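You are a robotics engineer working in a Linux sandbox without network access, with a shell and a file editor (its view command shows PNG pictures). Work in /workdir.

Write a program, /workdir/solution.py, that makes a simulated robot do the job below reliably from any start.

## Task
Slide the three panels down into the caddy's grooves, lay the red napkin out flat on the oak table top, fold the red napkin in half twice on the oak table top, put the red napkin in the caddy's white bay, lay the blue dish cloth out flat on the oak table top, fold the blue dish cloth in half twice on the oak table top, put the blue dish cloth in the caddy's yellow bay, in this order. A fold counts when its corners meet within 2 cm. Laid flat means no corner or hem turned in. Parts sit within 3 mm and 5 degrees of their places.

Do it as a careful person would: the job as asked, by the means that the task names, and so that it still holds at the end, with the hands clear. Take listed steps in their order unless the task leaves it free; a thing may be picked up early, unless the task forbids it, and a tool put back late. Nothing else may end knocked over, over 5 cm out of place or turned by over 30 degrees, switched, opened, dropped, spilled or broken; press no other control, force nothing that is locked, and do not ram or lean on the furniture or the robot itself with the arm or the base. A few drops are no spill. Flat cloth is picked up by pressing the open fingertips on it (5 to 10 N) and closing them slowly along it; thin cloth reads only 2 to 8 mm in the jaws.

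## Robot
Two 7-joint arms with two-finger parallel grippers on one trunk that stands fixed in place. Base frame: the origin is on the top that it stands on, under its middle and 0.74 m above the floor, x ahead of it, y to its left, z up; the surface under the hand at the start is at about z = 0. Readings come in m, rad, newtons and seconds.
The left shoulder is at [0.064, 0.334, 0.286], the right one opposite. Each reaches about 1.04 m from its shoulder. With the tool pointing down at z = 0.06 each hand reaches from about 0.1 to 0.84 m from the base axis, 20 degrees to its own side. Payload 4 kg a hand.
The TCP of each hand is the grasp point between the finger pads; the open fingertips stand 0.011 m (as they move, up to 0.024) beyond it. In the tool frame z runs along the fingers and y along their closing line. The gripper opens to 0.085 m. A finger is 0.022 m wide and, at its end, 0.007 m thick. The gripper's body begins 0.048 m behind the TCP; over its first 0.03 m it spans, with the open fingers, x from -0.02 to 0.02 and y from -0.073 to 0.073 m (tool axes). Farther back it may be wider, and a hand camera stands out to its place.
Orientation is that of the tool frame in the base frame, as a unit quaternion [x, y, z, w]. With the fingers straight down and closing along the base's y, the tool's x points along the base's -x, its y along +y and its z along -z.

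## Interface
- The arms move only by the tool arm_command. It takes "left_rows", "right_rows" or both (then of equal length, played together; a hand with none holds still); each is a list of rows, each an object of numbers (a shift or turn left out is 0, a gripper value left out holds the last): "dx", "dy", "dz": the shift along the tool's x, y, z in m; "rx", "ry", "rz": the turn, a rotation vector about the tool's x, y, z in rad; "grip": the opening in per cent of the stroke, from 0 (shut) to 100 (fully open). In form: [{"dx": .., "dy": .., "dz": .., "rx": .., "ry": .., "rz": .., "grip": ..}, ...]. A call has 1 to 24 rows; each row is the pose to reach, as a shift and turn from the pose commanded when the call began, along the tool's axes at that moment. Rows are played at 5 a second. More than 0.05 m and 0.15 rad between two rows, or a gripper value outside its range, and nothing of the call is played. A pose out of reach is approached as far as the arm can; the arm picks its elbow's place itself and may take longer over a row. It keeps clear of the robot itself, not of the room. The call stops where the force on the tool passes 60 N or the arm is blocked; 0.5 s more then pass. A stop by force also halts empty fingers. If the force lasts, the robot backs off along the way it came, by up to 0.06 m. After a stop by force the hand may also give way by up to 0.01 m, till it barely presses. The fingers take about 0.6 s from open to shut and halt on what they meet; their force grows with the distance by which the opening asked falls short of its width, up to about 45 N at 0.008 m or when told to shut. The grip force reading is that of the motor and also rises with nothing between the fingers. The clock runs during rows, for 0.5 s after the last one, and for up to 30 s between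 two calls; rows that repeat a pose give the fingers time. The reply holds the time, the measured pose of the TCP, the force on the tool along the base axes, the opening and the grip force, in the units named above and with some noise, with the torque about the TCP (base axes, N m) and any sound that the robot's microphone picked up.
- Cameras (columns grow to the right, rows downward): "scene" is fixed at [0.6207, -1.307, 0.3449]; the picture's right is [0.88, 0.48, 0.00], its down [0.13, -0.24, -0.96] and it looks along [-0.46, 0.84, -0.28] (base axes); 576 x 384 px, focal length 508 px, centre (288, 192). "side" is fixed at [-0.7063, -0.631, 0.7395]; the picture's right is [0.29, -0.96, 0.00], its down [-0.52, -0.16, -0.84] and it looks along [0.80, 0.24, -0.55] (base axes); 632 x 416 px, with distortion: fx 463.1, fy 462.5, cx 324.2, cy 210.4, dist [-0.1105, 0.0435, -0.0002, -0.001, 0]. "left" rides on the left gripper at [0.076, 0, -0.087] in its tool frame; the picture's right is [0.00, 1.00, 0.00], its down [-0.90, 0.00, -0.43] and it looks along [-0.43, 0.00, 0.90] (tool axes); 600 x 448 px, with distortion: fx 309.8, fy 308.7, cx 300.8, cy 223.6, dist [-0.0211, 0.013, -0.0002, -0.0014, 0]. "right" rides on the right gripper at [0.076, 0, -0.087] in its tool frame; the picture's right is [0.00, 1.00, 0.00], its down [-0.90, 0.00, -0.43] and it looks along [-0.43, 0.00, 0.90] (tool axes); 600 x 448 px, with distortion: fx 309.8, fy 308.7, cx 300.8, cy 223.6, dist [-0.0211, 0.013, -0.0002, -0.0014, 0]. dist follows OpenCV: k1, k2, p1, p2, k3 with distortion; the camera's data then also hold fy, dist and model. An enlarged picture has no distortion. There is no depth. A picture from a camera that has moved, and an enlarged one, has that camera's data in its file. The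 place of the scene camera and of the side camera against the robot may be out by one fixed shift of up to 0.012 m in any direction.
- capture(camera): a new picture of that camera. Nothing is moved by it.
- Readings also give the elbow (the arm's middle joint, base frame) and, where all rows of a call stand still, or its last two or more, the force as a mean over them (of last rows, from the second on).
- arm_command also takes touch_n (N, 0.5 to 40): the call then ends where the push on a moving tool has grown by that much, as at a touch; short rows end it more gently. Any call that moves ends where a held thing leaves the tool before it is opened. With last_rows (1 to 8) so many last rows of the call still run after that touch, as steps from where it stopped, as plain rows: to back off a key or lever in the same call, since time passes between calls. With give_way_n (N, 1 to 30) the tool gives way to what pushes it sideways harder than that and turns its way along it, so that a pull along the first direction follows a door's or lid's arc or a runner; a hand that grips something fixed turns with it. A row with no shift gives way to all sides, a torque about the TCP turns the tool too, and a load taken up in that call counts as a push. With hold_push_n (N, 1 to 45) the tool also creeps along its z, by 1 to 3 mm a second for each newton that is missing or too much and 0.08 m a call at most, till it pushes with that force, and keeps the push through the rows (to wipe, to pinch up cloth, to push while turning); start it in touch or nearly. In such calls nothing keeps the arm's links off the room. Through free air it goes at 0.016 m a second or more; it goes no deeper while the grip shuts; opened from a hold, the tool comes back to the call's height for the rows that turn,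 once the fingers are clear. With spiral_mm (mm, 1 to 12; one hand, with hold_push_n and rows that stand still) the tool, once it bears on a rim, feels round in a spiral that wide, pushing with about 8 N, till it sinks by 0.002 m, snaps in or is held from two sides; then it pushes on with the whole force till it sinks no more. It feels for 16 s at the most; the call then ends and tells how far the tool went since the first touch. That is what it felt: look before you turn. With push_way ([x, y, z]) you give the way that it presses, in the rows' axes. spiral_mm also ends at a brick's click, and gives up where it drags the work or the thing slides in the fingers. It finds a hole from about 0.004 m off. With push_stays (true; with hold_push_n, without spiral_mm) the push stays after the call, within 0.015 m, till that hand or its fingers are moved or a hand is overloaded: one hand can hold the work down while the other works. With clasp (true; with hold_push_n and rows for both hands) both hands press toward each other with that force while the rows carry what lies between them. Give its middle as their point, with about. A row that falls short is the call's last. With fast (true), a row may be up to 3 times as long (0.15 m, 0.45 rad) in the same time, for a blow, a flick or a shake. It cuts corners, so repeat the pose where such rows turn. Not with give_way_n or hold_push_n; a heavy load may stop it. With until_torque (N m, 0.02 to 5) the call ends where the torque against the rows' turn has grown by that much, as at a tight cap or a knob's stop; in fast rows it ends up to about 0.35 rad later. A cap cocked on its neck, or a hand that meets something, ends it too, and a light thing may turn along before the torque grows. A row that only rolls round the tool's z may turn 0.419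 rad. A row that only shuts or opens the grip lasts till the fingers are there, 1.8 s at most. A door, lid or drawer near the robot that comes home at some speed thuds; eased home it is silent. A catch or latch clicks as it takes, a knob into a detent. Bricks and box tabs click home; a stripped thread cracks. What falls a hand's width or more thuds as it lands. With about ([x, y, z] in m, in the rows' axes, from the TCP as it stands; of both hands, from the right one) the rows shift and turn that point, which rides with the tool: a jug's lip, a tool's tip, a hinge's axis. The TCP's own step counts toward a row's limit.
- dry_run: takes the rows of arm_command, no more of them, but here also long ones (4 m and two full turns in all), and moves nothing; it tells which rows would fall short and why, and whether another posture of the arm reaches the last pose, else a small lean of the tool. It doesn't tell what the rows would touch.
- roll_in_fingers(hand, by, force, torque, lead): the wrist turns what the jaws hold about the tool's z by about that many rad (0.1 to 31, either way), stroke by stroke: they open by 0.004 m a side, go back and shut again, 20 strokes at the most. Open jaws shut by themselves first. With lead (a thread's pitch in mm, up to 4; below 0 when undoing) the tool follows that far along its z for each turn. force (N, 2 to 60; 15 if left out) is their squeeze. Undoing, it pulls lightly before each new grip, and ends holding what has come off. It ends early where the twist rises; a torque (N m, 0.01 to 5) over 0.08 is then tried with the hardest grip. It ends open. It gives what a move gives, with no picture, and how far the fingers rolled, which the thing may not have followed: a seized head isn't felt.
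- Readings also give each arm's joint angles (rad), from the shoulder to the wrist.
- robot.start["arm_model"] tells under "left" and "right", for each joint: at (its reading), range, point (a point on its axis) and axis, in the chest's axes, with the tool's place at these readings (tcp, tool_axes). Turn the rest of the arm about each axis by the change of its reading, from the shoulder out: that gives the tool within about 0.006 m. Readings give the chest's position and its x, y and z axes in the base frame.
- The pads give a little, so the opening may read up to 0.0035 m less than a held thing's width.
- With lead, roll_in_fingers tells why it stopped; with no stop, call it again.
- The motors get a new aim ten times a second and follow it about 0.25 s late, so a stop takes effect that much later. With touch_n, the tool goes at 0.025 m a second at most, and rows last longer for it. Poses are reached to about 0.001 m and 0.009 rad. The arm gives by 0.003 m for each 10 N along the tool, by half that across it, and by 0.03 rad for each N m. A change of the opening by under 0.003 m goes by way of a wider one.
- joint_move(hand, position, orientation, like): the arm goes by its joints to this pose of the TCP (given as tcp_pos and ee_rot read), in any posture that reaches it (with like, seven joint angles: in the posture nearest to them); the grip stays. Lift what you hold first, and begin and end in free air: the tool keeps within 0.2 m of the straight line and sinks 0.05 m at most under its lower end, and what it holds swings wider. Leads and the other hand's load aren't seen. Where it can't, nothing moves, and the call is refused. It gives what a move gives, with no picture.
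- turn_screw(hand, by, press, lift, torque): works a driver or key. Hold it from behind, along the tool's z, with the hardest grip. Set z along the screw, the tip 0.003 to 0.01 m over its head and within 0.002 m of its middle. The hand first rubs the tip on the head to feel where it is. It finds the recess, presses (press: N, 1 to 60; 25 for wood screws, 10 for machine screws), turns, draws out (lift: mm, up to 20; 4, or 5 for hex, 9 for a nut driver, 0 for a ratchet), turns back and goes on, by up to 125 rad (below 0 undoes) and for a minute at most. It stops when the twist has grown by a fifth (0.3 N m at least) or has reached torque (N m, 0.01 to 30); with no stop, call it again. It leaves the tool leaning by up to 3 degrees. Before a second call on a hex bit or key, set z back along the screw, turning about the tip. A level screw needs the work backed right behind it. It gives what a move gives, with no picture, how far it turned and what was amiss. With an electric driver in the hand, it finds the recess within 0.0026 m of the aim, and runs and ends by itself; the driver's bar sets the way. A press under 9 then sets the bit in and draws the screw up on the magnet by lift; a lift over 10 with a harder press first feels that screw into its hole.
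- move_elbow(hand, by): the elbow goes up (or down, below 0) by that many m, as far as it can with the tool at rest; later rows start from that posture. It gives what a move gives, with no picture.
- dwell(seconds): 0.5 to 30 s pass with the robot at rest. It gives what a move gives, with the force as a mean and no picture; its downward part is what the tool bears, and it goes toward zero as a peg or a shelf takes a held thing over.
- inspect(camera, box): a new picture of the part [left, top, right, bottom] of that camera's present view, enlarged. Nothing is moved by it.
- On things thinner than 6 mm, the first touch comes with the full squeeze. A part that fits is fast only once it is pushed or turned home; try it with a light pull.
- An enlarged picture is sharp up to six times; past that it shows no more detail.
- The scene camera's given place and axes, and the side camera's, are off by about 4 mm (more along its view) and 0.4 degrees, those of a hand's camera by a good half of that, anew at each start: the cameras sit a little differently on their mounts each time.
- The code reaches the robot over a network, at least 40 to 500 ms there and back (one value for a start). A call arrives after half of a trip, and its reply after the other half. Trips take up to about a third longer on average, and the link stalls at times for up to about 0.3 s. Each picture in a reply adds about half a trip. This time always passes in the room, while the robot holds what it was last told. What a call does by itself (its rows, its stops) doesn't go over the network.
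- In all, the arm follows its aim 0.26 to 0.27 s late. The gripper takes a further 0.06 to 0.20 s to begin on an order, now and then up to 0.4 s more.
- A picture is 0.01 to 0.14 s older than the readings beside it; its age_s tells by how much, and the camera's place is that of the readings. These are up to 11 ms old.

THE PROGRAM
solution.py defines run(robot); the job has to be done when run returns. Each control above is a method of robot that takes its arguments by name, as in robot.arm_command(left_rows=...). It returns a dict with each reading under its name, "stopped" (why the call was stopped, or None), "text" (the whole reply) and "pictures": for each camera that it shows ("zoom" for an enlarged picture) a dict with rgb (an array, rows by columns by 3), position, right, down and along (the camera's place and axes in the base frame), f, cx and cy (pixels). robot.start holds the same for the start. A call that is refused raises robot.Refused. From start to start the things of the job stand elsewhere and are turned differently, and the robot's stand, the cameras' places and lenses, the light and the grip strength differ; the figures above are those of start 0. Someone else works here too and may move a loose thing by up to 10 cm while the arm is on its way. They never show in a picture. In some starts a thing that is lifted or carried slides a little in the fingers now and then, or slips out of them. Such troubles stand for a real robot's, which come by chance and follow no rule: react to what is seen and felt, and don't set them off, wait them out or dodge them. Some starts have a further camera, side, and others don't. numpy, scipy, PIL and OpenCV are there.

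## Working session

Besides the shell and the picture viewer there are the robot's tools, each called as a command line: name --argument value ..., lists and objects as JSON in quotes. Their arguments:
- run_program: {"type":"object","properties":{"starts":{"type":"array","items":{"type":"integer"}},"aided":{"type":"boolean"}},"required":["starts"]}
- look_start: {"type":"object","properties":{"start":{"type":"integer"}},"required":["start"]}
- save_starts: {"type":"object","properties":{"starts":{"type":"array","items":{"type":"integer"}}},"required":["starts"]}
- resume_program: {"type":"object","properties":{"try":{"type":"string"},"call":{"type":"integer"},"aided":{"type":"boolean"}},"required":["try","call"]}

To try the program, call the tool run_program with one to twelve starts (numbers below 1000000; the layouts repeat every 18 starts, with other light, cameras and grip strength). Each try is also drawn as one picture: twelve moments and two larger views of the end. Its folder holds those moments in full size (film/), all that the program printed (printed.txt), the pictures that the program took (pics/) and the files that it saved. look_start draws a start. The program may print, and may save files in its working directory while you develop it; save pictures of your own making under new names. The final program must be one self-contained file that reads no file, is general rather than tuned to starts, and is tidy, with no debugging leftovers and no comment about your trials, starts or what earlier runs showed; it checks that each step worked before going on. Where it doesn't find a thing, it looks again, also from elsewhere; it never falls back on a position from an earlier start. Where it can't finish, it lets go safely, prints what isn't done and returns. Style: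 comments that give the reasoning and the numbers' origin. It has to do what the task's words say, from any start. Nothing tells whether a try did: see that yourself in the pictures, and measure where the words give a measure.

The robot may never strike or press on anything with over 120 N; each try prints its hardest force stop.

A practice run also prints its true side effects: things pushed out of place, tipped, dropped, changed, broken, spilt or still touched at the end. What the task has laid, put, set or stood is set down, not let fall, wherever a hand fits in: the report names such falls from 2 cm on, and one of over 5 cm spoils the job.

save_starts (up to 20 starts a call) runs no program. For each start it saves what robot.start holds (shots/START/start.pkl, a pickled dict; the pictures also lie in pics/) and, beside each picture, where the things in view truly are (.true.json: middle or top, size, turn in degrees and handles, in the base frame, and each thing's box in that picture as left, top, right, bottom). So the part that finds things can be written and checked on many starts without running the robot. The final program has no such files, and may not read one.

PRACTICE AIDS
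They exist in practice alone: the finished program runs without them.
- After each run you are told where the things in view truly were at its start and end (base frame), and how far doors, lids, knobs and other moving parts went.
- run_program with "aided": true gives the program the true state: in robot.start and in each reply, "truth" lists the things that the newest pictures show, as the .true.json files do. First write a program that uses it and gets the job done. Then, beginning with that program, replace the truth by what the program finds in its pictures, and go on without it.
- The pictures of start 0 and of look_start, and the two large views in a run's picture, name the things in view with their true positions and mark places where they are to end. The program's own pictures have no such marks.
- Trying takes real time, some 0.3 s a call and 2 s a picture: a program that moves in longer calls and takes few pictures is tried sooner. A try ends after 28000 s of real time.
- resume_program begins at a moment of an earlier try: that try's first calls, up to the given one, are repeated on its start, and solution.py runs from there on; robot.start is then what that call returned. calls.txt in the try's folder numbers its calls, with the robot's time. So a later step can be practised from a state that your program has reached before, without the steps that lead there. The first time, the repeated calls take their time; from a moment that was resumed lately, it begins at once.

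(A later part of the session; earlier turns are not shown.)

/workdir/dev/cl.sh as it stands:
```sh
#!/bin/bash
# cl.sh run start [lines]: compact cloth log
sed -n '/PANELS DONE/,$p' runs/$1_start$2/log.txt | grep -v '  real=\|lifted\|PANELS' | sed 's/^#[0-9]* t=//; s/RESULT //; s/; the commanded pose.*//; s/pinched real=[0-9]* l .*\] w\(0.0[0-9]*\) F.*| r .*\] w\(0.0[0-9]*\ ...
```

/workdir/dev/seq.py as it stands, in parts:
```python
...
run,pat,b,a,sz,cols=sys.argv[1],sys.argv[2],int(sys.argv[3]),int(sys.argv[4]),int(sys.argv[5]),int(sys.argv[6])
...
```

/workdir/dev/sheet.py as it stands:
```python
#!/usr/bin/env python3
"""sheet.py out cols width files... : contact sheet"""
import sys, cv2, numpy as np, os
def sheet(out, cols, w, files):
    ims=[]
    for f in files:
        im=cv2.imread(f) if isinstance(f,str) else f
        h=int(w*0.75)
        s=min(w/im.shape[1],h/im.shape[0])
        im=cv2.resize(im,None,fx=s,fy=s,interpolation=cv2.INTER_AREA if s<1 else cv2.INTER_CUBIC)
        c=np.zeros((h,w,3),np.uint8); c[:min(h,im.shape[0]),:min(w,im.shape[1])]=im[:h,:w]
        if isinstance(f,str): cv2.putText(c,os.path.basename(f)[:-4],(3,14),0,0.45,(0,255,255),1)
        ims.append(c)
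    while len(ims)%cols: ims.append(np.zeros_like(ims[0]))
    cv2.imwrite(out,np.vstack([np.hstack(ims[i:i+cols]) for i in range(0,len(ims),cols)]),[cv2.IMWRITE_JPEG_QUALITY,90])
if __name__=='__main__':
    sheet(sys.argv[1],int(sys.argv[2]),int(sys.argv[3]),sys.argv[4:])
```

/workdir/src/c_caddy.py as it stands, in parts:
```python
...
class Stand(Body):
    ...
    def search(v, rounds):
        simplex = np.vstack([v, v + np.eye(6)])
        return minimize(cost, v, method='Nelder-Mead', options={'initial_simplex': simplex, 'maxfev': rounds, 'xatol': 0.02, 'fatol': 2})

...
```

```bash
cd /workdir; ls runs/023_start72/ | grep '^x0[2-4]' | tr '\n' ' '; echo; ls runs/023_start75/ | grep '^x0[1-6]' | tr '\n' ' '; echo; grep -l . /dev/null; grep -c hook runs/023_start*/log.txt | head -0; for s in runs/023_start*; do echo $s $(ls $s | grep -c hook); done | tr '\n' ';'; python3 dev/sheet.py dev/v/a.jpg 7 230 $(ls runs/023_start72/x0{24,25,26,27,28,29,30,31,32,33,34,35,36,37}*.jpg runs/023_start75/x0{13,14,15,16,17,18,19,20,21,22,23,24,25,26}*.jpg); sed -n '/024_red/,$p' runs/023_start72/log.txt | cut -c1-200 | head -20
```

```text
x020_red.jpg x021_red.jpg x022_reddrag.jpg x023_redspreadB.jpg x024_redspreadB.jpg x025_redflipA.jpg x026_hook.jpg x027_hook.jpg x028_hook.jpg x029_red.jpg x030_red.jpg x031_red.jpg x032_reddrag.jpg x033_hook.jpg x034_hook.jpg x035_hook.jpg x036_red.jpg x037_hook.jpg x038_hook.jpg x039_hook.jpg x040_red.jpg x041_hook.jpg x042_hook.jpg x043_hook.jpg 
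x010_reddrag.jpg x011_redspreadB.jpg x012_redspreadB.jpg x013_redspreadB.jpg x014_redflipA.jpg x015_hook.jpg x016_hook.jpg x017_red.jpg x018_hook.jpg x019_hook.jpg x020_red.jpg x021_red.jpg x022_red.jpg x023_reddrag.jpg x024_hook.jpg x025_hook.jpg x026_red.jpg x027_red.jpg x028_red.jpg x029_reddrag.jpg x030_hook.jpg x031_hook.jpg x032_red.jpg x033_hook.jpg x034_hook.jpg x035_red.jpg x036_red.jpg x037_red.jpg x038_redspreadB.jpg x039_hook.jpg x040_hook.jpg x041_red.jpg x042_hook.jpg x043_hook.jpg x044_red.jpg x045_hook.jpg x046_hook.jpg x047_red.jpg x048_red.jpg x049_red.jpg x050_redspreadA.jpg x051_hook.jpg x052_hook.jpg x053_red.jpg x054_red.jpg x055_red.jpg x056_reddrag.jpg x057_hook.jpg x058_hook.jpg x059_red.jpg x060_hook.jpg x061_hook.jpg 
runs/023_start72 12;runs/023_start73 0;runs/023_start74 0;runs/023_start75 22;runs/023_start76 0;runs/023_start77 0;runs/023_start78 2;runs/023_start79 2;runs/023_start80 0;runs/023_start81 0;runs/023_start82 0;runs/023_start83 0;#180 t=375 RESULT 024_redspreadB folds -1 A726 s 272 269 270 273 m 1 22 10 11 b 9 10 15 11 g2
#185 t=394 pinched real=714 l [0.308, 0.101, 0.025] w0.0047 F[1.0, -4.9, 6.0] j-0.1 | r [0.306, -0.128, 0.025] w0.0027 F[1.0, 3.6, 5.3] j0.0
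#186 t=396 pinched real=723 l [0.306, 0.106, 0.026] w0.0020 F[0.2, 0.7, 0.8] j-0.1 | r [0.305, -0.13, 0.025] w0.0019 F[0.4, 1.7, 7.0] j0.0
#208 t=438 RESULT 031_red folds -1 A288 
#210 t=447 ["left hand out of reach, approached as far as the arm can: row 13 (row 13: the arm would meet the robot's body; short by 0.01 m and 0.017 rad)"]
#210 t=447 TROUBLE a hand fell short
#210 t=447  real=913 l [0.045, 0.01, 0.178] w0.0504 F[0.2, -0.5, -0.4] j-0.5 | r [0.42, -0.3, 0.3] w0.0015 F[0.0, 0.8, -0.2] j0.7
#224 t=487 ['right hand out of reach, approached as far as the arm can: row 16 (row 16: joint 6 at its end (1 is at the shoulder); short by 0.026 m and 0.07 rad)']
#224 t=487 TROUBLE a hand fell short
#224 t=487  real=1058 l [0.38, 0.461, 0.299] w0.0850 F[-0.1, 1.1, 0.4] j0.2 | r [0.41, 0.174, 0.38] w0.0018 F[-1.1, 0.8, -0.7] j0.3
#238 t=524 ['right hand out of reach, approached as far as the arm can: row 16 (row 16: joint 6 at its end (1 is at the shoulder); short by 0.026 m and 0.07 rad)']
#238 t=524 TROUBLE a hand fell short
#238 t=524  real=1209 l [0.38, 0.459, 0.302] w0.0850 F[-0.5, -0.3, 0.3] j0.2 | r [0.409, 0.171, 0.378] w0.0021 F[-0.4, -0.1, 0.3] j0.5
#252 t=560 ['right hand out of reach, approached as far as the arm can: row 16 (row 16: joint 6 at its end (1 is at the shoulder); short by 0.025 m and 0.07 rad)']
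#252 t=560 TROUBLE a hand fell short
#252 t=560  real=1364 l [0.38, 0.461, 0.301] w0.0852 F[0.1, 0.0, -1.1] j0.2 | r [0.408, 0.176, 0.378] w0.0024 F[-0.1, 0.1, 0.6] j0.4
#257 t=575 END real=1443
```

View /workdir/dev/v/a.jpg

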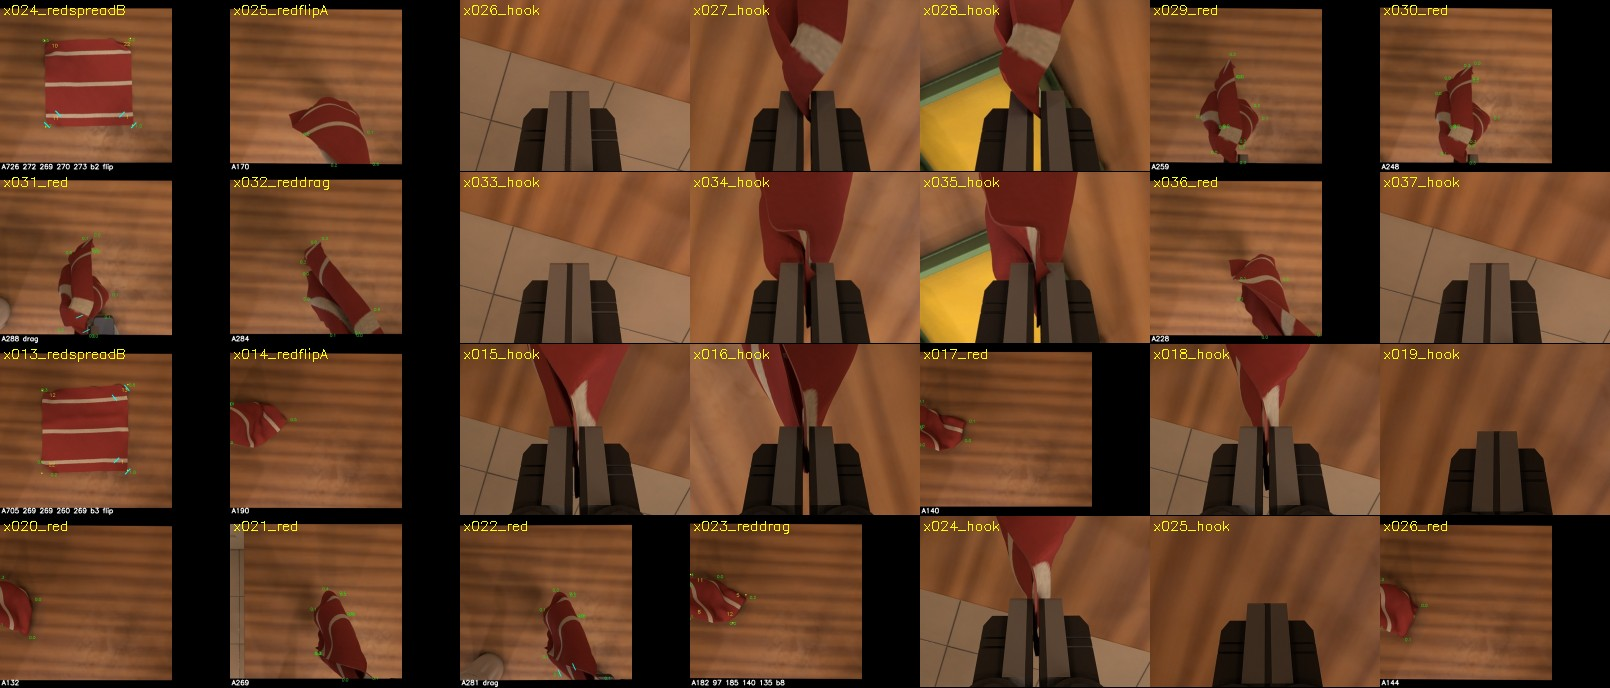

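```bash
cd /workdir; cat > dev/t30.py <<'E'
import glob,re,sys,collections
C=collections.defaultdict(collections.Counter); W=collections.defaultdict(list); per=[]
for run in sys.argv[1:]:
  for d in sorted(glob.glob('/workdir/runs/%s_start*'%run)):
    L=open(d+'/log.txt').read().split('PANELS DONE')[-1].splitlines()
    ev=[]; pin=[]; lifts=0
    for l in L:
        if 'pinched' in l: pin.append([float(x) for x in re.findall(r' w(0\.\d+)',l)])
        elif 'TROUBLE' in l: ev.append(('T',l.split('TROUBLE ')[1],pin)); pin=[]
        elif 'RESULT' in l:
            m=re.search(r'RESULT \d+_(red|blue)(\w*) folds (-?\d) A(\d+)(.*)',l); ev.append((m[2],(int(m[3]),int(m[4]),m[5],m[1]),pin)); pin=[]
    for i,(tag,r,p) in enumerate(ev):
        if tag[:-1] in('flip','spread'):
            if i and ev[i-1][0]=='T' and not p:
                C[tag][ev[i-1][1][:14]]+=1; p=ev[i-1][2]
            elif tag[:-1]=='flip':
                j=i
                while j+1<len(ev) and ev[j+1][0] in('hems','plough','draw'): j+=1
                C[tag]['flat' if ev[j][1][0]==0 else 'wide' if ev[j][1][1]>690 else 'bad']+=1
            else: C[tag]['flat' if r[0]==0 else 'wide' if r[1]>660 else 'narrow']+=1
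            if p: W[tag[-1]]+=p[0]
            lifts+=1
        if tag!='T' and r[0]==0: per.append(lifts); lifts=0
for k in sorted(C): print(k,dict(C[k]))
for k in W: print(k,len(W[k]),'thick',sum(0.004<w<0.07 for w in W[k]),'miss',sum(w<0.0005 for w in W[k]))
print('lifts per flat',sorted(per))
E
python3 dev/t30.py 023; for s in runs/023_start*; do grep -A3 'RESULT.*fold1' $s/log.txt | grep -c xx >/dev/null; bash dev/cl.sh 023 ${s##*start} 400 | grep 'fold2' | sed "s/^/${s##*start} /"; done; bash dev/cl.sh 023 79 400 | grep -c .;  grep -h 'fold1' runs/023_start*/log.txt | grep -v 'folds 1' | cut -c1-120
```

```text
flipA {'flat': 14, 'bad': 3, 'wide': 4, 'a pinch missed': 1}
flipB {'flat': 12, 'wide': 7, 'bad': 2, 'a pinch missed': 2}
spreadA {'narrow': 26, 'wide': 15, 'a pinch missed': 2, 'stopped in row': 1}
spreadB {'a pinch missed': 5, 'wide': 22, 'flat': 2, 'narrow': 19, 'a corner has s': 3, 'stopped in row': 1}
B 150 thick 12 miss 6
A 132 thick 45 miss 3
lifts per flat [2, 2, 2, 2, 2, 3, 3, 3, 3, 3, 3, 3, 3, 4, 4, 4, 4, 4, 4, 4, 4, 5, 5, 5, 6, 7, 7, 8]
73 509 022_redfold2 f2 A186 s 138 136 135 136 m 5 5 0 7 b 13 11 7 9 g3
73 764 040_bluefold2 f2 A195 s 135 136 141 147 m 8 -1 1 4 b 9 8 6 7 g1
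73 1037 057_bluefold2 f-1 A215 s 162 143 149 142 m 13 7 10 6 b 10 13 18 6 g3
73 1410 073_bluefold2 f2 A195 s 137 138 138 143 m 5 1 2 3 b 8 9 6 7 g1 (.033,.599) (.033,.062)
74 482 021_redfold2 f2 A190 s 137 135 138 140 m 7 1 2 3 b 10 10 8 10 g2
74 845 042_bluefold2 f2 A205 s 145 139 143 144 m 7 2 1 3 b 11 11 9 9 g1
76 507 021_redfold2 f2 A187 s 133 132 140 139 m 3 -1 0 3 b 8 12 6 7 g2 (.045,.601) (.045,.032)
76 940 046_bluefold2 f2 A198 s 147 138 134 143 m 9 2 2 4 b 15 9 8 10 g2
77 446 020_redfold2 f2 A190 s 140 136 137 136 m 3 3 1 2 b 10 12 8 8 g2 (.051,.602) (.048,.034)
77 744 039_bluefold2 f2 A196 s 137 138 137 144 m 5 1 1 3 b 7 8 6 9 g2
77 1097 059_redfold2 f2 A187 s 137 134 140 136 m 4 4 -0 4 b 9 11 7 8 g2 (.028,.604) (.028,.035)
78 422 020_redfold2 f2 A187 s 135 133 139 138 m 3 2 -2 3 b 12 10 6 8 g3 (.043,.606) (.037,.027)
78 1018 051_bluefold2 f2 A196 s 136 142 139 143 m 1 3 1 6 b 7 10 6 7 g2 (.044,.599) (.044,.034)
79 485 022_redfold2 f2 A188 s 134 135 140 138 m 6 2 1 4 b 16 10 8 8 g2 (.037,.603) (.037,.030)
79 867 049_bluefold2 f2 A195 s 137 139 141 140 m 2 2 3 5 b 6 11 7 9 g2 (.066,.602) (.050,.036)
79 1381 076_bluefold2 f2 A189 s 134 134 141 145 m 13 5 3 4 b 15 13 7 9 g2
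80 581 025_redfold2 f2 A182 s 135 133 130 137 m 2 -0 1 3 b 9 10 8 10 g3 (.038,.600) (.033,.030)
80 885 045_bluefold2 f2 A199 s 144 133 142 144 m 9 -0 1 5 b 11 8 10 10 g2 (.039,.602) (.033,.035)
80 1355 071_bluefold2 f-1 A200 s 139 133 138 156 m 11 3 2 4 b 36 8 6 7 g3 (.034,.601) (.034,.036)
80 1604 083_bluefold2 f2 A193 s 134 141 135 141 m -6 5 -1 5 b 6 8 7 9 g3
81 783 043_redfold2 f2 A189 s 136 136 140 135 m 3 3 2 3 b 11 13 8 10 g2 (.058,.599) (.029,.040)
81 1240 065_bluefold2 f2 A197 s 139 140 138 144 m 6 4 0 3 b 11 7 7 8 g1
82 564 024_redfold2 f2 A191 s 135 134 140 143 m 5 1 -1 5 b 10 11 7 9 g3 (.058,.599) (.027,.033)
82 985 046_bluefold2 f2 A190 s 132 137 140 141 m 3 3 0 5 b 9 9 7 8 g1 (.058,.603) (.032,.042)
82 1364 066_redfold2 f2 A190 s 142 140 132 138 m 7 2 6 1 b 11 11 11 7 g4 (.024,.605) (.024,.029)
83 652 031_redfold2 f-1 A197 s 155 133 137 142 m 19 4 2 4 b 17 10 8 10 g5 (.040,.601) (.041,.049)
83 1215 052_redfold2 f-1 A196 s 138 130 139 162 m 7 3 -2 20 b 12 11 9 7 g2 (.045,.603) (.025,.055)
83 1690 070_redfold2 f-1 A212 s 156 143 128 186 m 28 9 0 16 b 10 11 20 10 g13
61
```

```bash
cd /workdir; python3 dev/seq.py 023 '*zbay*' 0 0 215 6 73 74 76 77 78 79 80 81 82; python3 - <<'E'
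import glob,cv2,numpy as np,os
ims=[]
for s in (73,74,76,77,78,79,80,81,82):
    fs=sorted(glob.glob(f'/workdir/runs/023_start{s}/x*zbay.jpg'))
    for k,f in enumerate(fs):
        if k==2: continue
        im=cv2.imread(f); im=cv2.resize(im,(int(240*im.shape[1]/im.shape[0]),240),interpolation=cv2.INTER_AREA)[:, :320]; im=np.pad(im,((0,0),(0,320-im.shape[1]),(0,0)))
        cv2.putText(im,'%d:%s'%(s,os.path.basename(f)[1:4]),(2,14),0,0.5,(0,255,255),1); ims.append(im)
while len(ims)%5: ims.append(ims[0]*0)
cv2.imwrite('/workdir/dev/v/a.jpg',np.vstack([np.hstack(ims[i:i+5]) for i in range(0,len(ims),5)]))
E
```

```text
(no output)
```

View /workdir/dev/v/a.jpg

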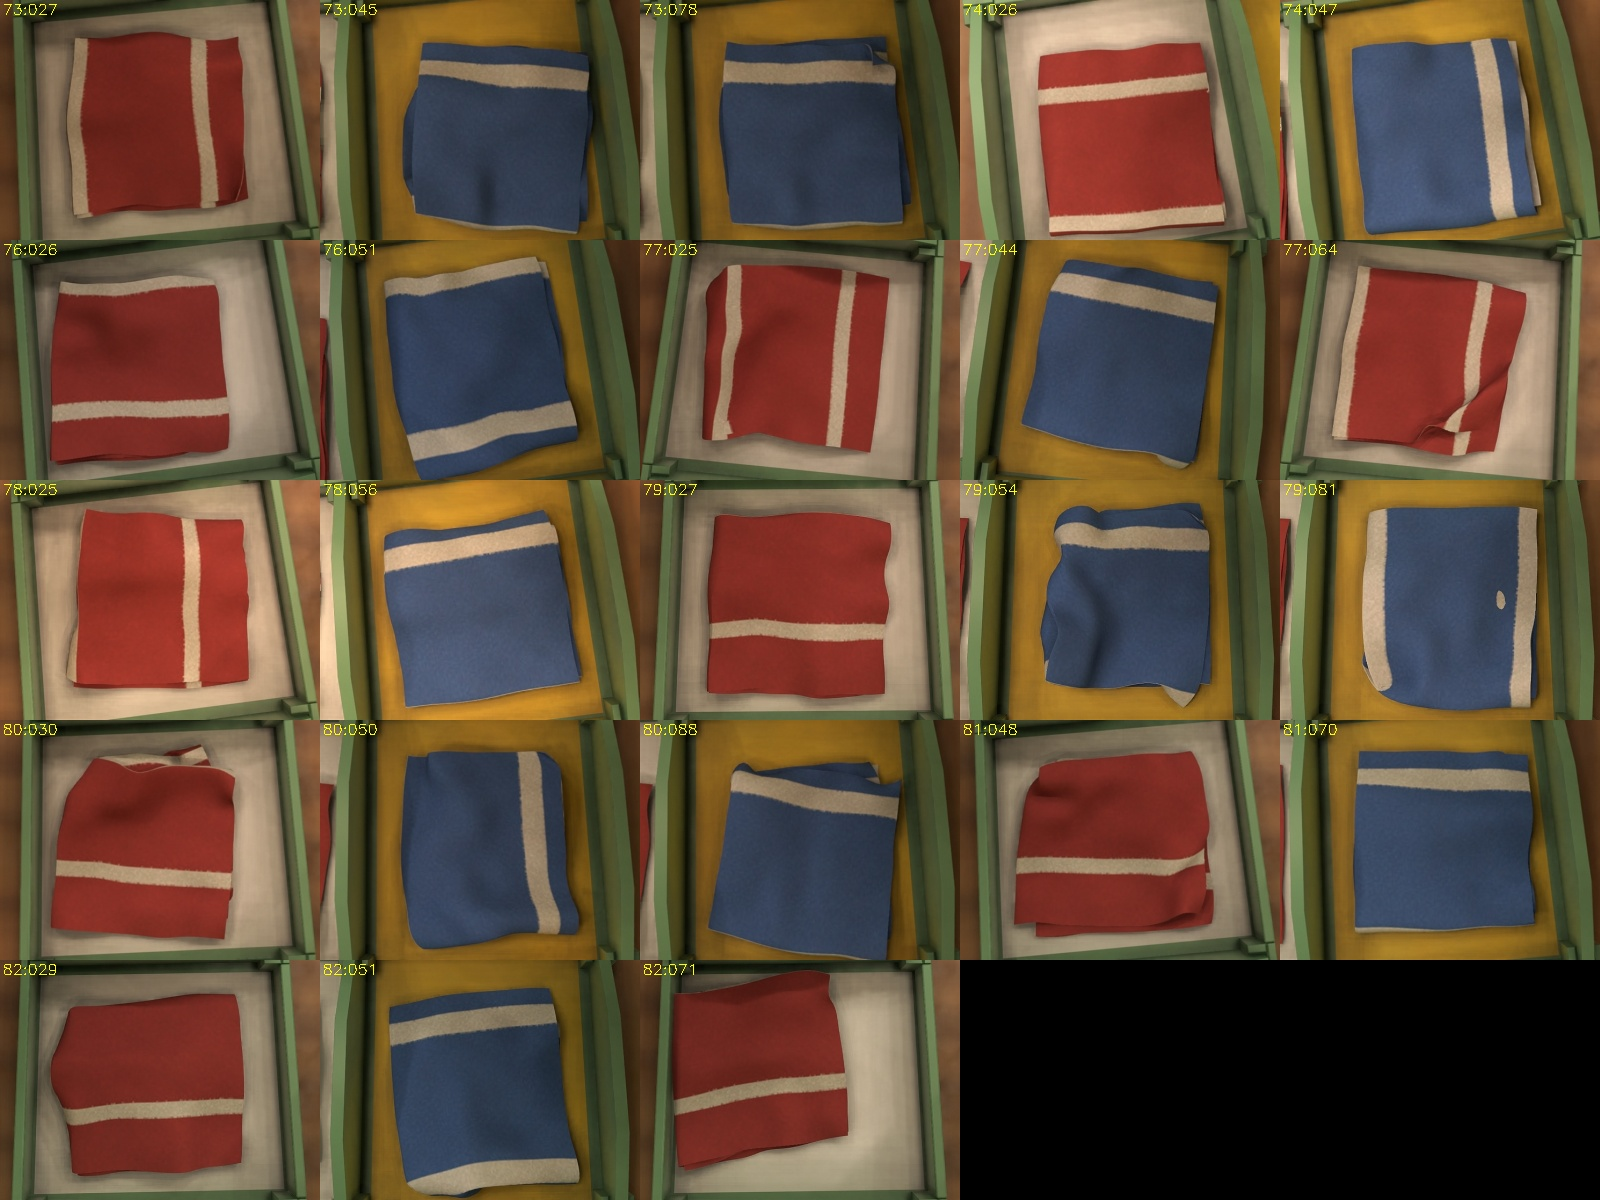

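```bash
cd /workdir; python3 dev/seq.py 023 '*fold2*' 1 1 215 2 83 73 80; grep -B4 'fold2' runs/023_start83/log.txt | cut -c1-170 | grep -v RESULT; grep -h 'grip force' runs/023_start*/log.txt | head -3 | cut -c1-80
```

```text
#259 t=613 pinched real=1179 l [0.411, 0.044, 0.027] w0.0040 F[0.9, -0.4, 7.4] j-0.4 | r [0.408, -0.047, 0.031] w0.0601 F[-0.2, 0.6, -0.7] j-0.4
#262 t=629 pinched real=1271 l [0.406, 0.026, 0.07] w0.0041 F[0.6, -0.3, -0.3] j-0.5 | r [0.408, -0.051, 0.029] w0.0049 F[0.1, 0.2, 1.1] j-0.4
#263 t=632 lifted real=1291 l [0.282, 0.057, 0.187] w0.0041 F[-0.3, -2.0, 0.3] j-0.7 | r [0.28, -0.032, 0.187] w0.0027 F[-0.5, 2.3, -0.7] j0.2
--
#468 t=1180 pinched real=2656 l [0.412, 0.046, 0.027] w0.0045 F[-0.2, 0.5, 8.5] j-0.1 | r [0.409, -0.048, 0.031] w0.0603 F[-0.3, -0.7, 0.1] j-0.5
#471 t=1190 pinched real=2702 l [0.409, 0.029, 0.07] w0.0025 F[-0.3, 1.3, 0.2] j-0.0 | r [0.408, -0.051, 0.029] w0.0055 F[-0.6, 0.2, 1.4] j-0.5
#472 t=1193 lifted real=2722 l [0.28, 0.056, 0.186] w0.0025 F[-0.9, -2.5, 0.8] j0.0 | r [0.28, -0.031, 0.187] w0.0031 F[-0.1, 2.0, -1.9] j0.1
--
#633 t=1662 pinched real=3786 l [0.407, 0.024, 0.069] w0.0015 F[0.1, -0.6, -0.5] j-0.4 | r [0.402, -0.051, 0.029] w0.0053 F[-0.4, -0.2, -0.3] j-0.1
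#634 t=1665 lifted real=3802 l [0.28, 0.055, 0.186] w0.0015 F[0.5, -0.6, 0.3] j-0.5 | r [0.279, -0.031, 0.183] w0.0027 F[0.4, 0.1, 0.3] j0.6
#638 t=1678 UNTWIST right [0.138, -0.428, 0.581, 1.833, 0.412, 1.587, -1.136]
#639 t=1682 UNTWISTED [-0.885, -0.298, 0.019, 1.82, 0.127, 1.456, -0.67]
#49 t=91 grip force 24.1 real=136 l [0.401, 0.241, 0.3] w0.0854 F[-0.5, 0.6, 0.0
#60 t=152 grip force 16.9 real=218 l [0.38, 0.46, 0.301] w0.0851 F[-0.2, 0.4, -0
#74 t=182 grip force 15.1 real=256 l [0.399, 0.24, 0.301] w0.0851 F[-0.5, 0.1, -
```

View /workdir/dev/v/a.jpg

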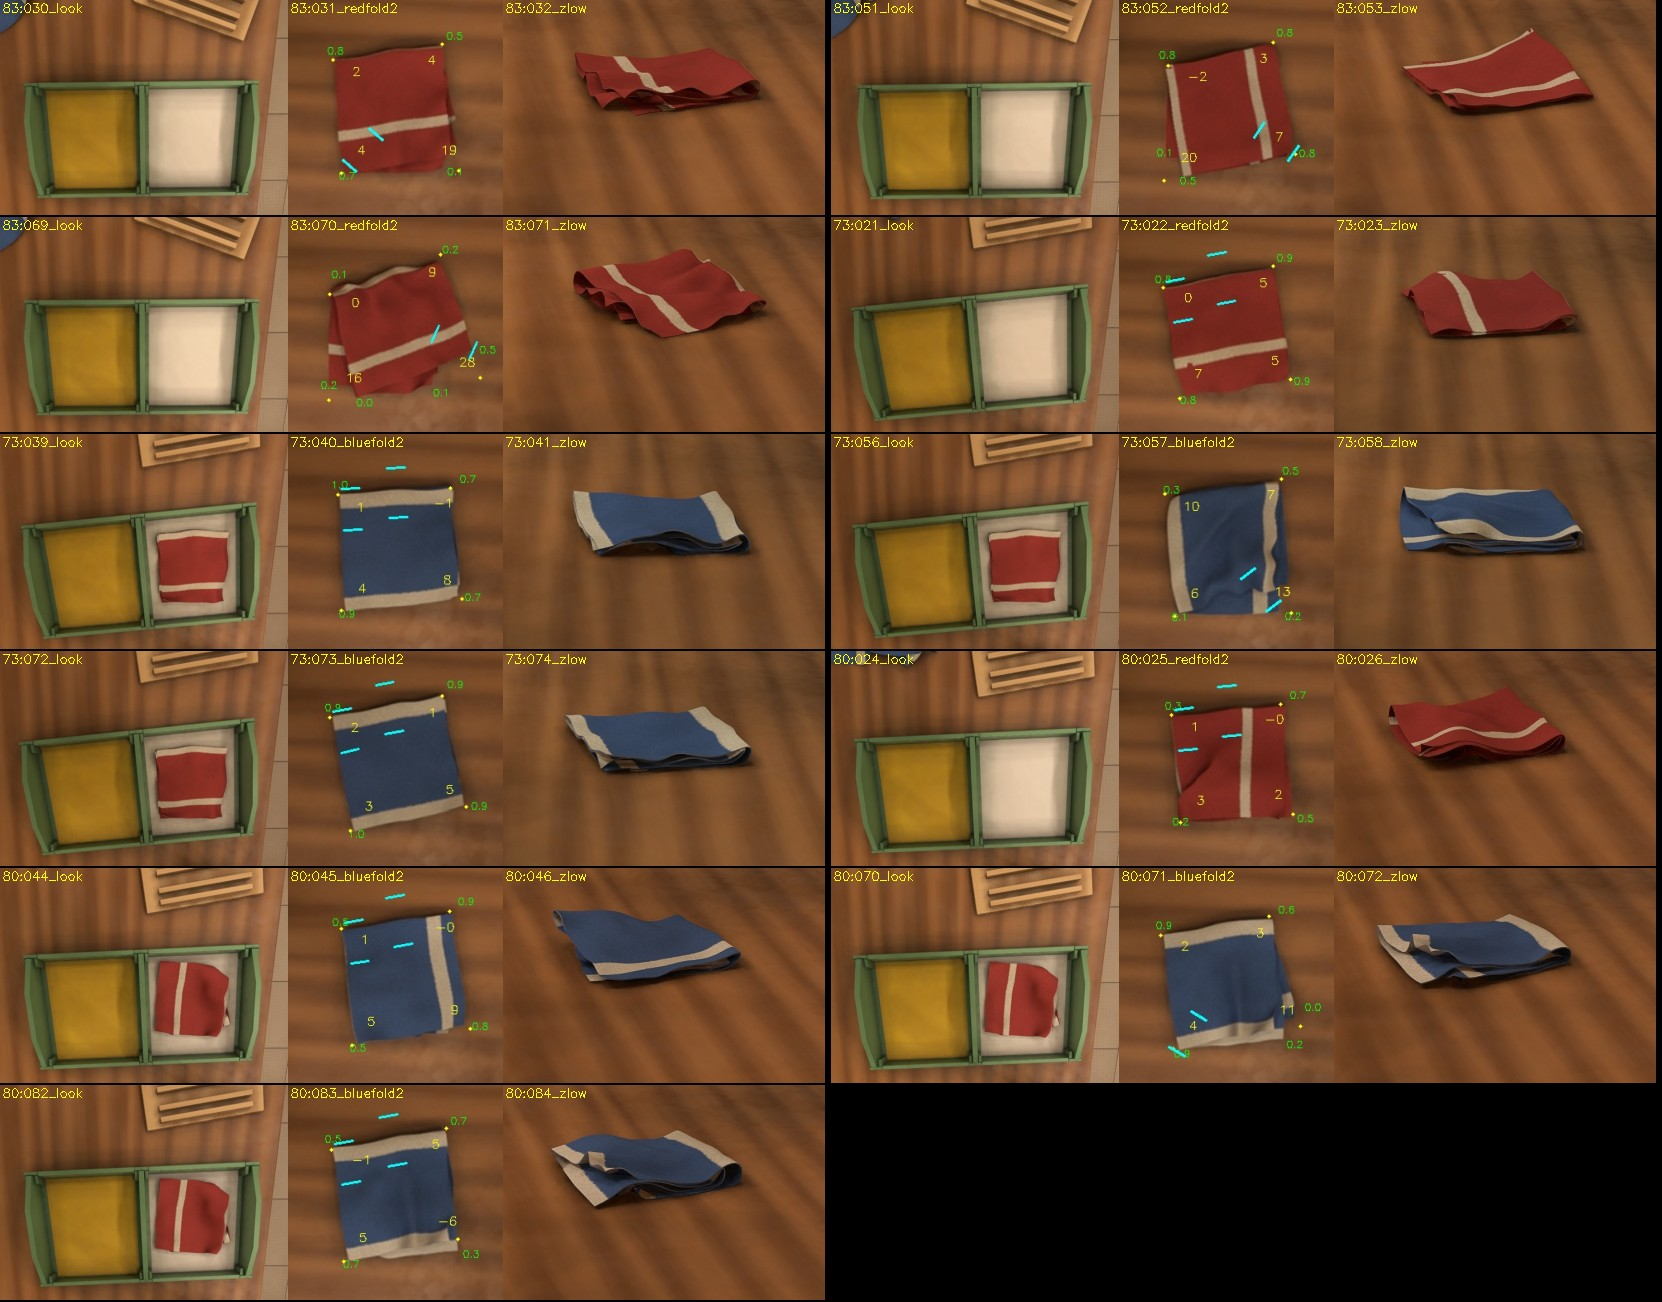

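```bash
cd /workdir; python3 - <<'E'
import glob,cv2,numpy as np,os,re
rows=[]
for s in (83,73,80,77):
    fs=sorted(glob.glob(f'/workdir/runs/023_start{s}/x*.jpg'))
    for i,f in enumerate(fs):
        if 'fold2' in f:
            r=[]
            for g in (fs[i-4],fs[i-2],f):
                im=cv2.imread(g)
                if im.shape[0]==540: im=im[120:420,160:380] if 'fold1' in g else im[150:390,150:390]
                im=cv2.resize(im,(int(230*im.shape[1]/im.shape[0]),230),interpolation=cv2.INTER_AREA); im=np.clip(im*1.4,0,255).astype(np.uint8)
                cv2.putText(im,'%d:%s'%(s,os.path.basename(g)[1:-4]),(2,14),0,0.45,(0,255,255),1); r.append(im)
            r=np.hstack(r); rows.append(np.pad(r,((0,2),(0,max(0,720-r.shape[1])),(0,0)))[:,:720])
rows=rows[:10]
cv2.imwrite('/workdir/dev/v/a.jpg',np.vstack([np.hstack(rows[i:i+2]) for i in range(0,len(rows),2)]))
E
python3 - <<'E'
import glob,re
for d in sorted(glob.glob('/workdir/runs/023_start*')):
    L=open(d+'/log.txt').read().splitlines()
    for i,l in enumerate(L):
        if 'RESULT' in l and 'fold2' in l:
            P=[x for x in L[i-6:i] if 'pinched' in x or 'lifted' in x][-3:]
            print(d[-2:], l.split()[3][4:8], ' | '.join(' '.join('%.1f'%(1e3*float(w)) for w in re.findall(r' w(0\.\d+)',x)) for x in P), '|', re.findall(r'F(\[[^\]]*\])',P[1])[1], re.findall(r'F(\[[^\]]*\])',P[2]), l.split('folds')[1][:50])
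E
```

```text
73 redf 2.6 60.2 | 2.6 3.9 | 2.6 3.8 | [0.0, 0.1, 0.1] ['[-0.2, -2.4, 1.5]', '[0.1, 2.2, -1.0]']  2 A186 s 138 136 135 136 m 5 5 0 7 b 13 11 7 9 g3
73 blue 3.1 60.2 | 3.1 3.3 | 3.1 3.3 | [-0.3, 0.1, 2.9] ['[-0.3, -7.7, 2.3]', '[0.6, 8.0, -3.2]']  2 A195 s 135 136 141 147 m 8 -1 1 4 b 9 8 6 7 g1
73 blue 2.0 59.9 | 2.0 3.3 | 2.0 3.3 | [1.6, 0.6, 1.4] ['[-1.3, -4.1, 1.2]', '[0.1, 4.7, -2.3]']  -1 A215 s 162 143 149 142 m 13 7 10 6 b 10 13 18 
73 blue 3.3 59.9 | 3.3 6.2 | 3.3 4.0 | [0.0, -0.6, 2.1] ['[-2.0, -5.8, 0.7]', '[0.4, 4.7, -1.4]']  2 A195 s 137 138 138 143 m 5 1 2 3 b 8 9 6 7 g1
74 redf 4.0 60.5 | 3.6 2.6 | 3.6 2.6 | [1.1, 0.1, 0.6] ['[-0.3, -2.0, 1.7]', '[-0.3, 2.7, -1.0]']  2 A190 s 137 135 138 140 m 7 1 2 3 b 10 10 8 10 g
74 blue 3.3 60.3 | 3.3 6.7 | 3.3 6.7 | [-0.4, 0.6, 0.1] ['[0.5, -3.0, 1.4]', '[0.1, 3.0, -1.1]']  2 A205 s 145 139 143 144 m 7 2 1 3 b 11 11 9 9 g1
76 redf 4.5 60.1 | 4.5 3.2 | 4.5 3.2 | [0.9, 0.5, -0.2] ['[0.0, -1.2, 0.3]', '[0.4, 1.6, 0.0]']  2 A187 s 133 132 140 139 m 3 -1 0 3 b 8 12 6 7 g2
76 blue 3.4 59.9 | 3.4 5.4 | 3.4 3.6 | [0.4, -0.3, 2.5] ['[0.3, -5.7, 2.2]', '[-0.3, 6.0, -2.1]']  2 A198 s 147 138 134 143 m 9 2 2 4 b 15 9 8 10 g2
77 redf 5.1 60.2 | 4.8 3.4 | 4.8 3.4 | [-0.7, -0.2, 0.0] ['[0.9, 0.1, 0.4]', '[-0.4, -0.1, 0.1]']  2 A190 s 140 136 137 136 m 3 3 1 2 b 10 12 8 8 g2
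77 blue 4.9 60.5 | 4.9 4.7 | 4.9 4.7 | [-0.2, 0.2, 0.5] ['[-0.5, -5.8, 1.0]', '[0.0, 4.5, -1.9]']  2 A196 s 137 138 137 144 m 5 1 1 3 b 7 8 6 9 g2
77 redf 2.8 60.4 | 2.8 3.5 | 2.8 3.5 | [0.4, 0.0, 0.3] ['[-0.1, -3.2, -0.2]', '[0.1, 2.5, -1.6]']  2 A187 s 137 134 140 136 m 4 4 -0 4 b 9 11 7 8 g2
78 redf 4.3 60.6 | 3.7 2.7 | 3.7 2.7 | [-0.4, -0.2, 0.0] ['[-1.0, -2.4, 1.4]', '[-0.3, 2.6, -0.4]']  2 A187 s 135 133 139 138 m 3 2 -2 3 b 12 10 6 8 g
78 blue 4.4 59.9 | 4.4 3.4 | 4.4 3.4 | [-0.6, -0.7, -0.2] ['[0.0, -2.9, 0.3]', '[-0.9, 2.8, -0.8]']  2 A196 s 136 142 139 143 m 1 3 1 6 b 7 10 6 7 g2
79 redf 3.7 60.3 | 3.7 3.0 | 3.7 3.0 | [-0.2, 0.2, 0.5] ['[0.4, -2.4, 0.1]', '[-1.1, 2.2, -1.3]']  2 A188 s 134 135 140 138 m 6 2 1 4 b 16 10 8 8 g2
79 blue 6.6 60.2 | 5.0 3.6 | 3.5 3.8 | [0.4, 0.5, 1.2] ['[-0.1, -3.2, 0.6]', '[-0.6, 2.7, -2.5]']  2 A195 s 137 139 141 140 m 2 2 3 5 b 6 11 7 9 g2
79 blue 4.1 59.8 | 3.4 4.1 | 3.4 4.1 | [-0.4, -0.3, 1.3] ['[0.9, -3.7, 1.9]', '[-0.3, 2.7, -0.5]']  2 A189 s 134 134 141 145 m 13 5 3 4 b 15 13 7 9 g
80 redf 3.8 60.0 | 3.3 3.0 | 3.3 3.0 | [-0.3, 0.4, 0.1] ['[0.8, -3.3, 1.1]', '[0.6, 2.2, -2.0]']  2 A182 s 135 133 130 137 m 2 -0 1 3 b 9 10 8 10 g
80 blue 3.9 60.2 | 3.3 3.5 | 3.3 3.5 | [1.3, -0.2, 3.1] ['[-0.2, -2.9, 1.7]', '[-0.6, 3.3, -0.6]']  2 A199 s 144 133 142 144 m 9 -0 1 5 b 11 8 10 10 
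80 blue 3.4 60.1 | 3.4 3.6 | 3.4 3.6 | [-0.1, 0.3, 0.4] ['[-0.2, -4.6, 0.7]', '[0.6, 4.6, -0.5]']  -1 A200 s 139 133 138 156 m 11 3 2 4 b 36 8 6 7 g
80 blue 3.4 60.3 | 3.4 3.1 | 3.4 3.1 | [-0.6, -0.9, 4.8] ['[-0.1, -4.2, 1.1]', '[-0.5, 4.0, 0.1]']  2 A193 s 134 141 135 141 m -6 5 -1 5 b 6 8 7 9 g3
81 redf 5.8 59.9 | 2.9 4.0 | 3.4 3.5 | [-0.1, -0.1, 0.8] ['[-0.8, -4.5, 1.7]', '[-0.3, 5.4, -2.2]']  2 A189 s 136 136 140 135 m 3 3 2 3 b 11 13 8 10 g
81 blue 6.8 60.5 | 4.0 4.8 | 4.0 4.8 | [0.4, 0.6, -0.1] ['[0.3, -5.9, 1.9]', '[-0.5, 6.3, -1.5]']  2 A197 s 139 140 138 144 m 6 4 0 3 b 11 7 7 8 g1
82 redf 5.8 59.9 | 2.7 3.3 | 2.7 3.3 | [0.7, 0.4, 0.3] ['[0.2, -0.4, 0.9]', '[0.3, 1.1, -1.4]']  2 A191 s 135 134 140 143 m 5 1 -1 5 b 10 11 7 9 g
82 blue 5.8 60.3 | 3.2 4.2 | 3.2 4.2 | [0.1, -0.4, 3.1] ['[-0.1, -4.7, 3.0]', '[-0.7, 5.6, -1.3]']  2 A190 s 132 137 140 141 m 3 3 0 5 b 9 9 7 8 g1
82 redf 2.4 60.5 | 2.4 2.9 | 2.4 2.9 | [0.6, -0.6, 1.4] ['[-0.3, -5.5, 2.4]', '[0.3, 4.6, -1.0]']  2 A190 s 142 140 132 138 m 7 2 6 1 b 11 11 11 7 g
83 redf 4.0 60.1 | 4.1 4.9 | 4.1 2.7 | [0.1, 0.2, 1.1] ['[-0.3, -2.0, 0.3]', '[-0.5, 2.3, -0.7]']  -1 A197 s 155 133 137 142 m 19 4 2 4 b 17 10 8 10
83 redf 4.5 60.3 | 2.5 5.5 | 2.5 3.1 | [-0.6, 0.2, 1.4] ['[-0.9, -2.5, 0.8]', '[-0.1, 2.0, -1.9]']  -1 A196 s 138 130 139 162 m 7 3 -2 20 b 12 11 9 7
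83 redf 5.4 60.6 | 1.5 5.3 | 1.5 2.7 | [-0.4, -0.2, -0.3] ['[0.5, -0.6, 0.3]', '[0.4, 0.1, 0.3]']  -1 A212 s 156 143 128 186 m 28 9 0 16 b 10 11 20 
```

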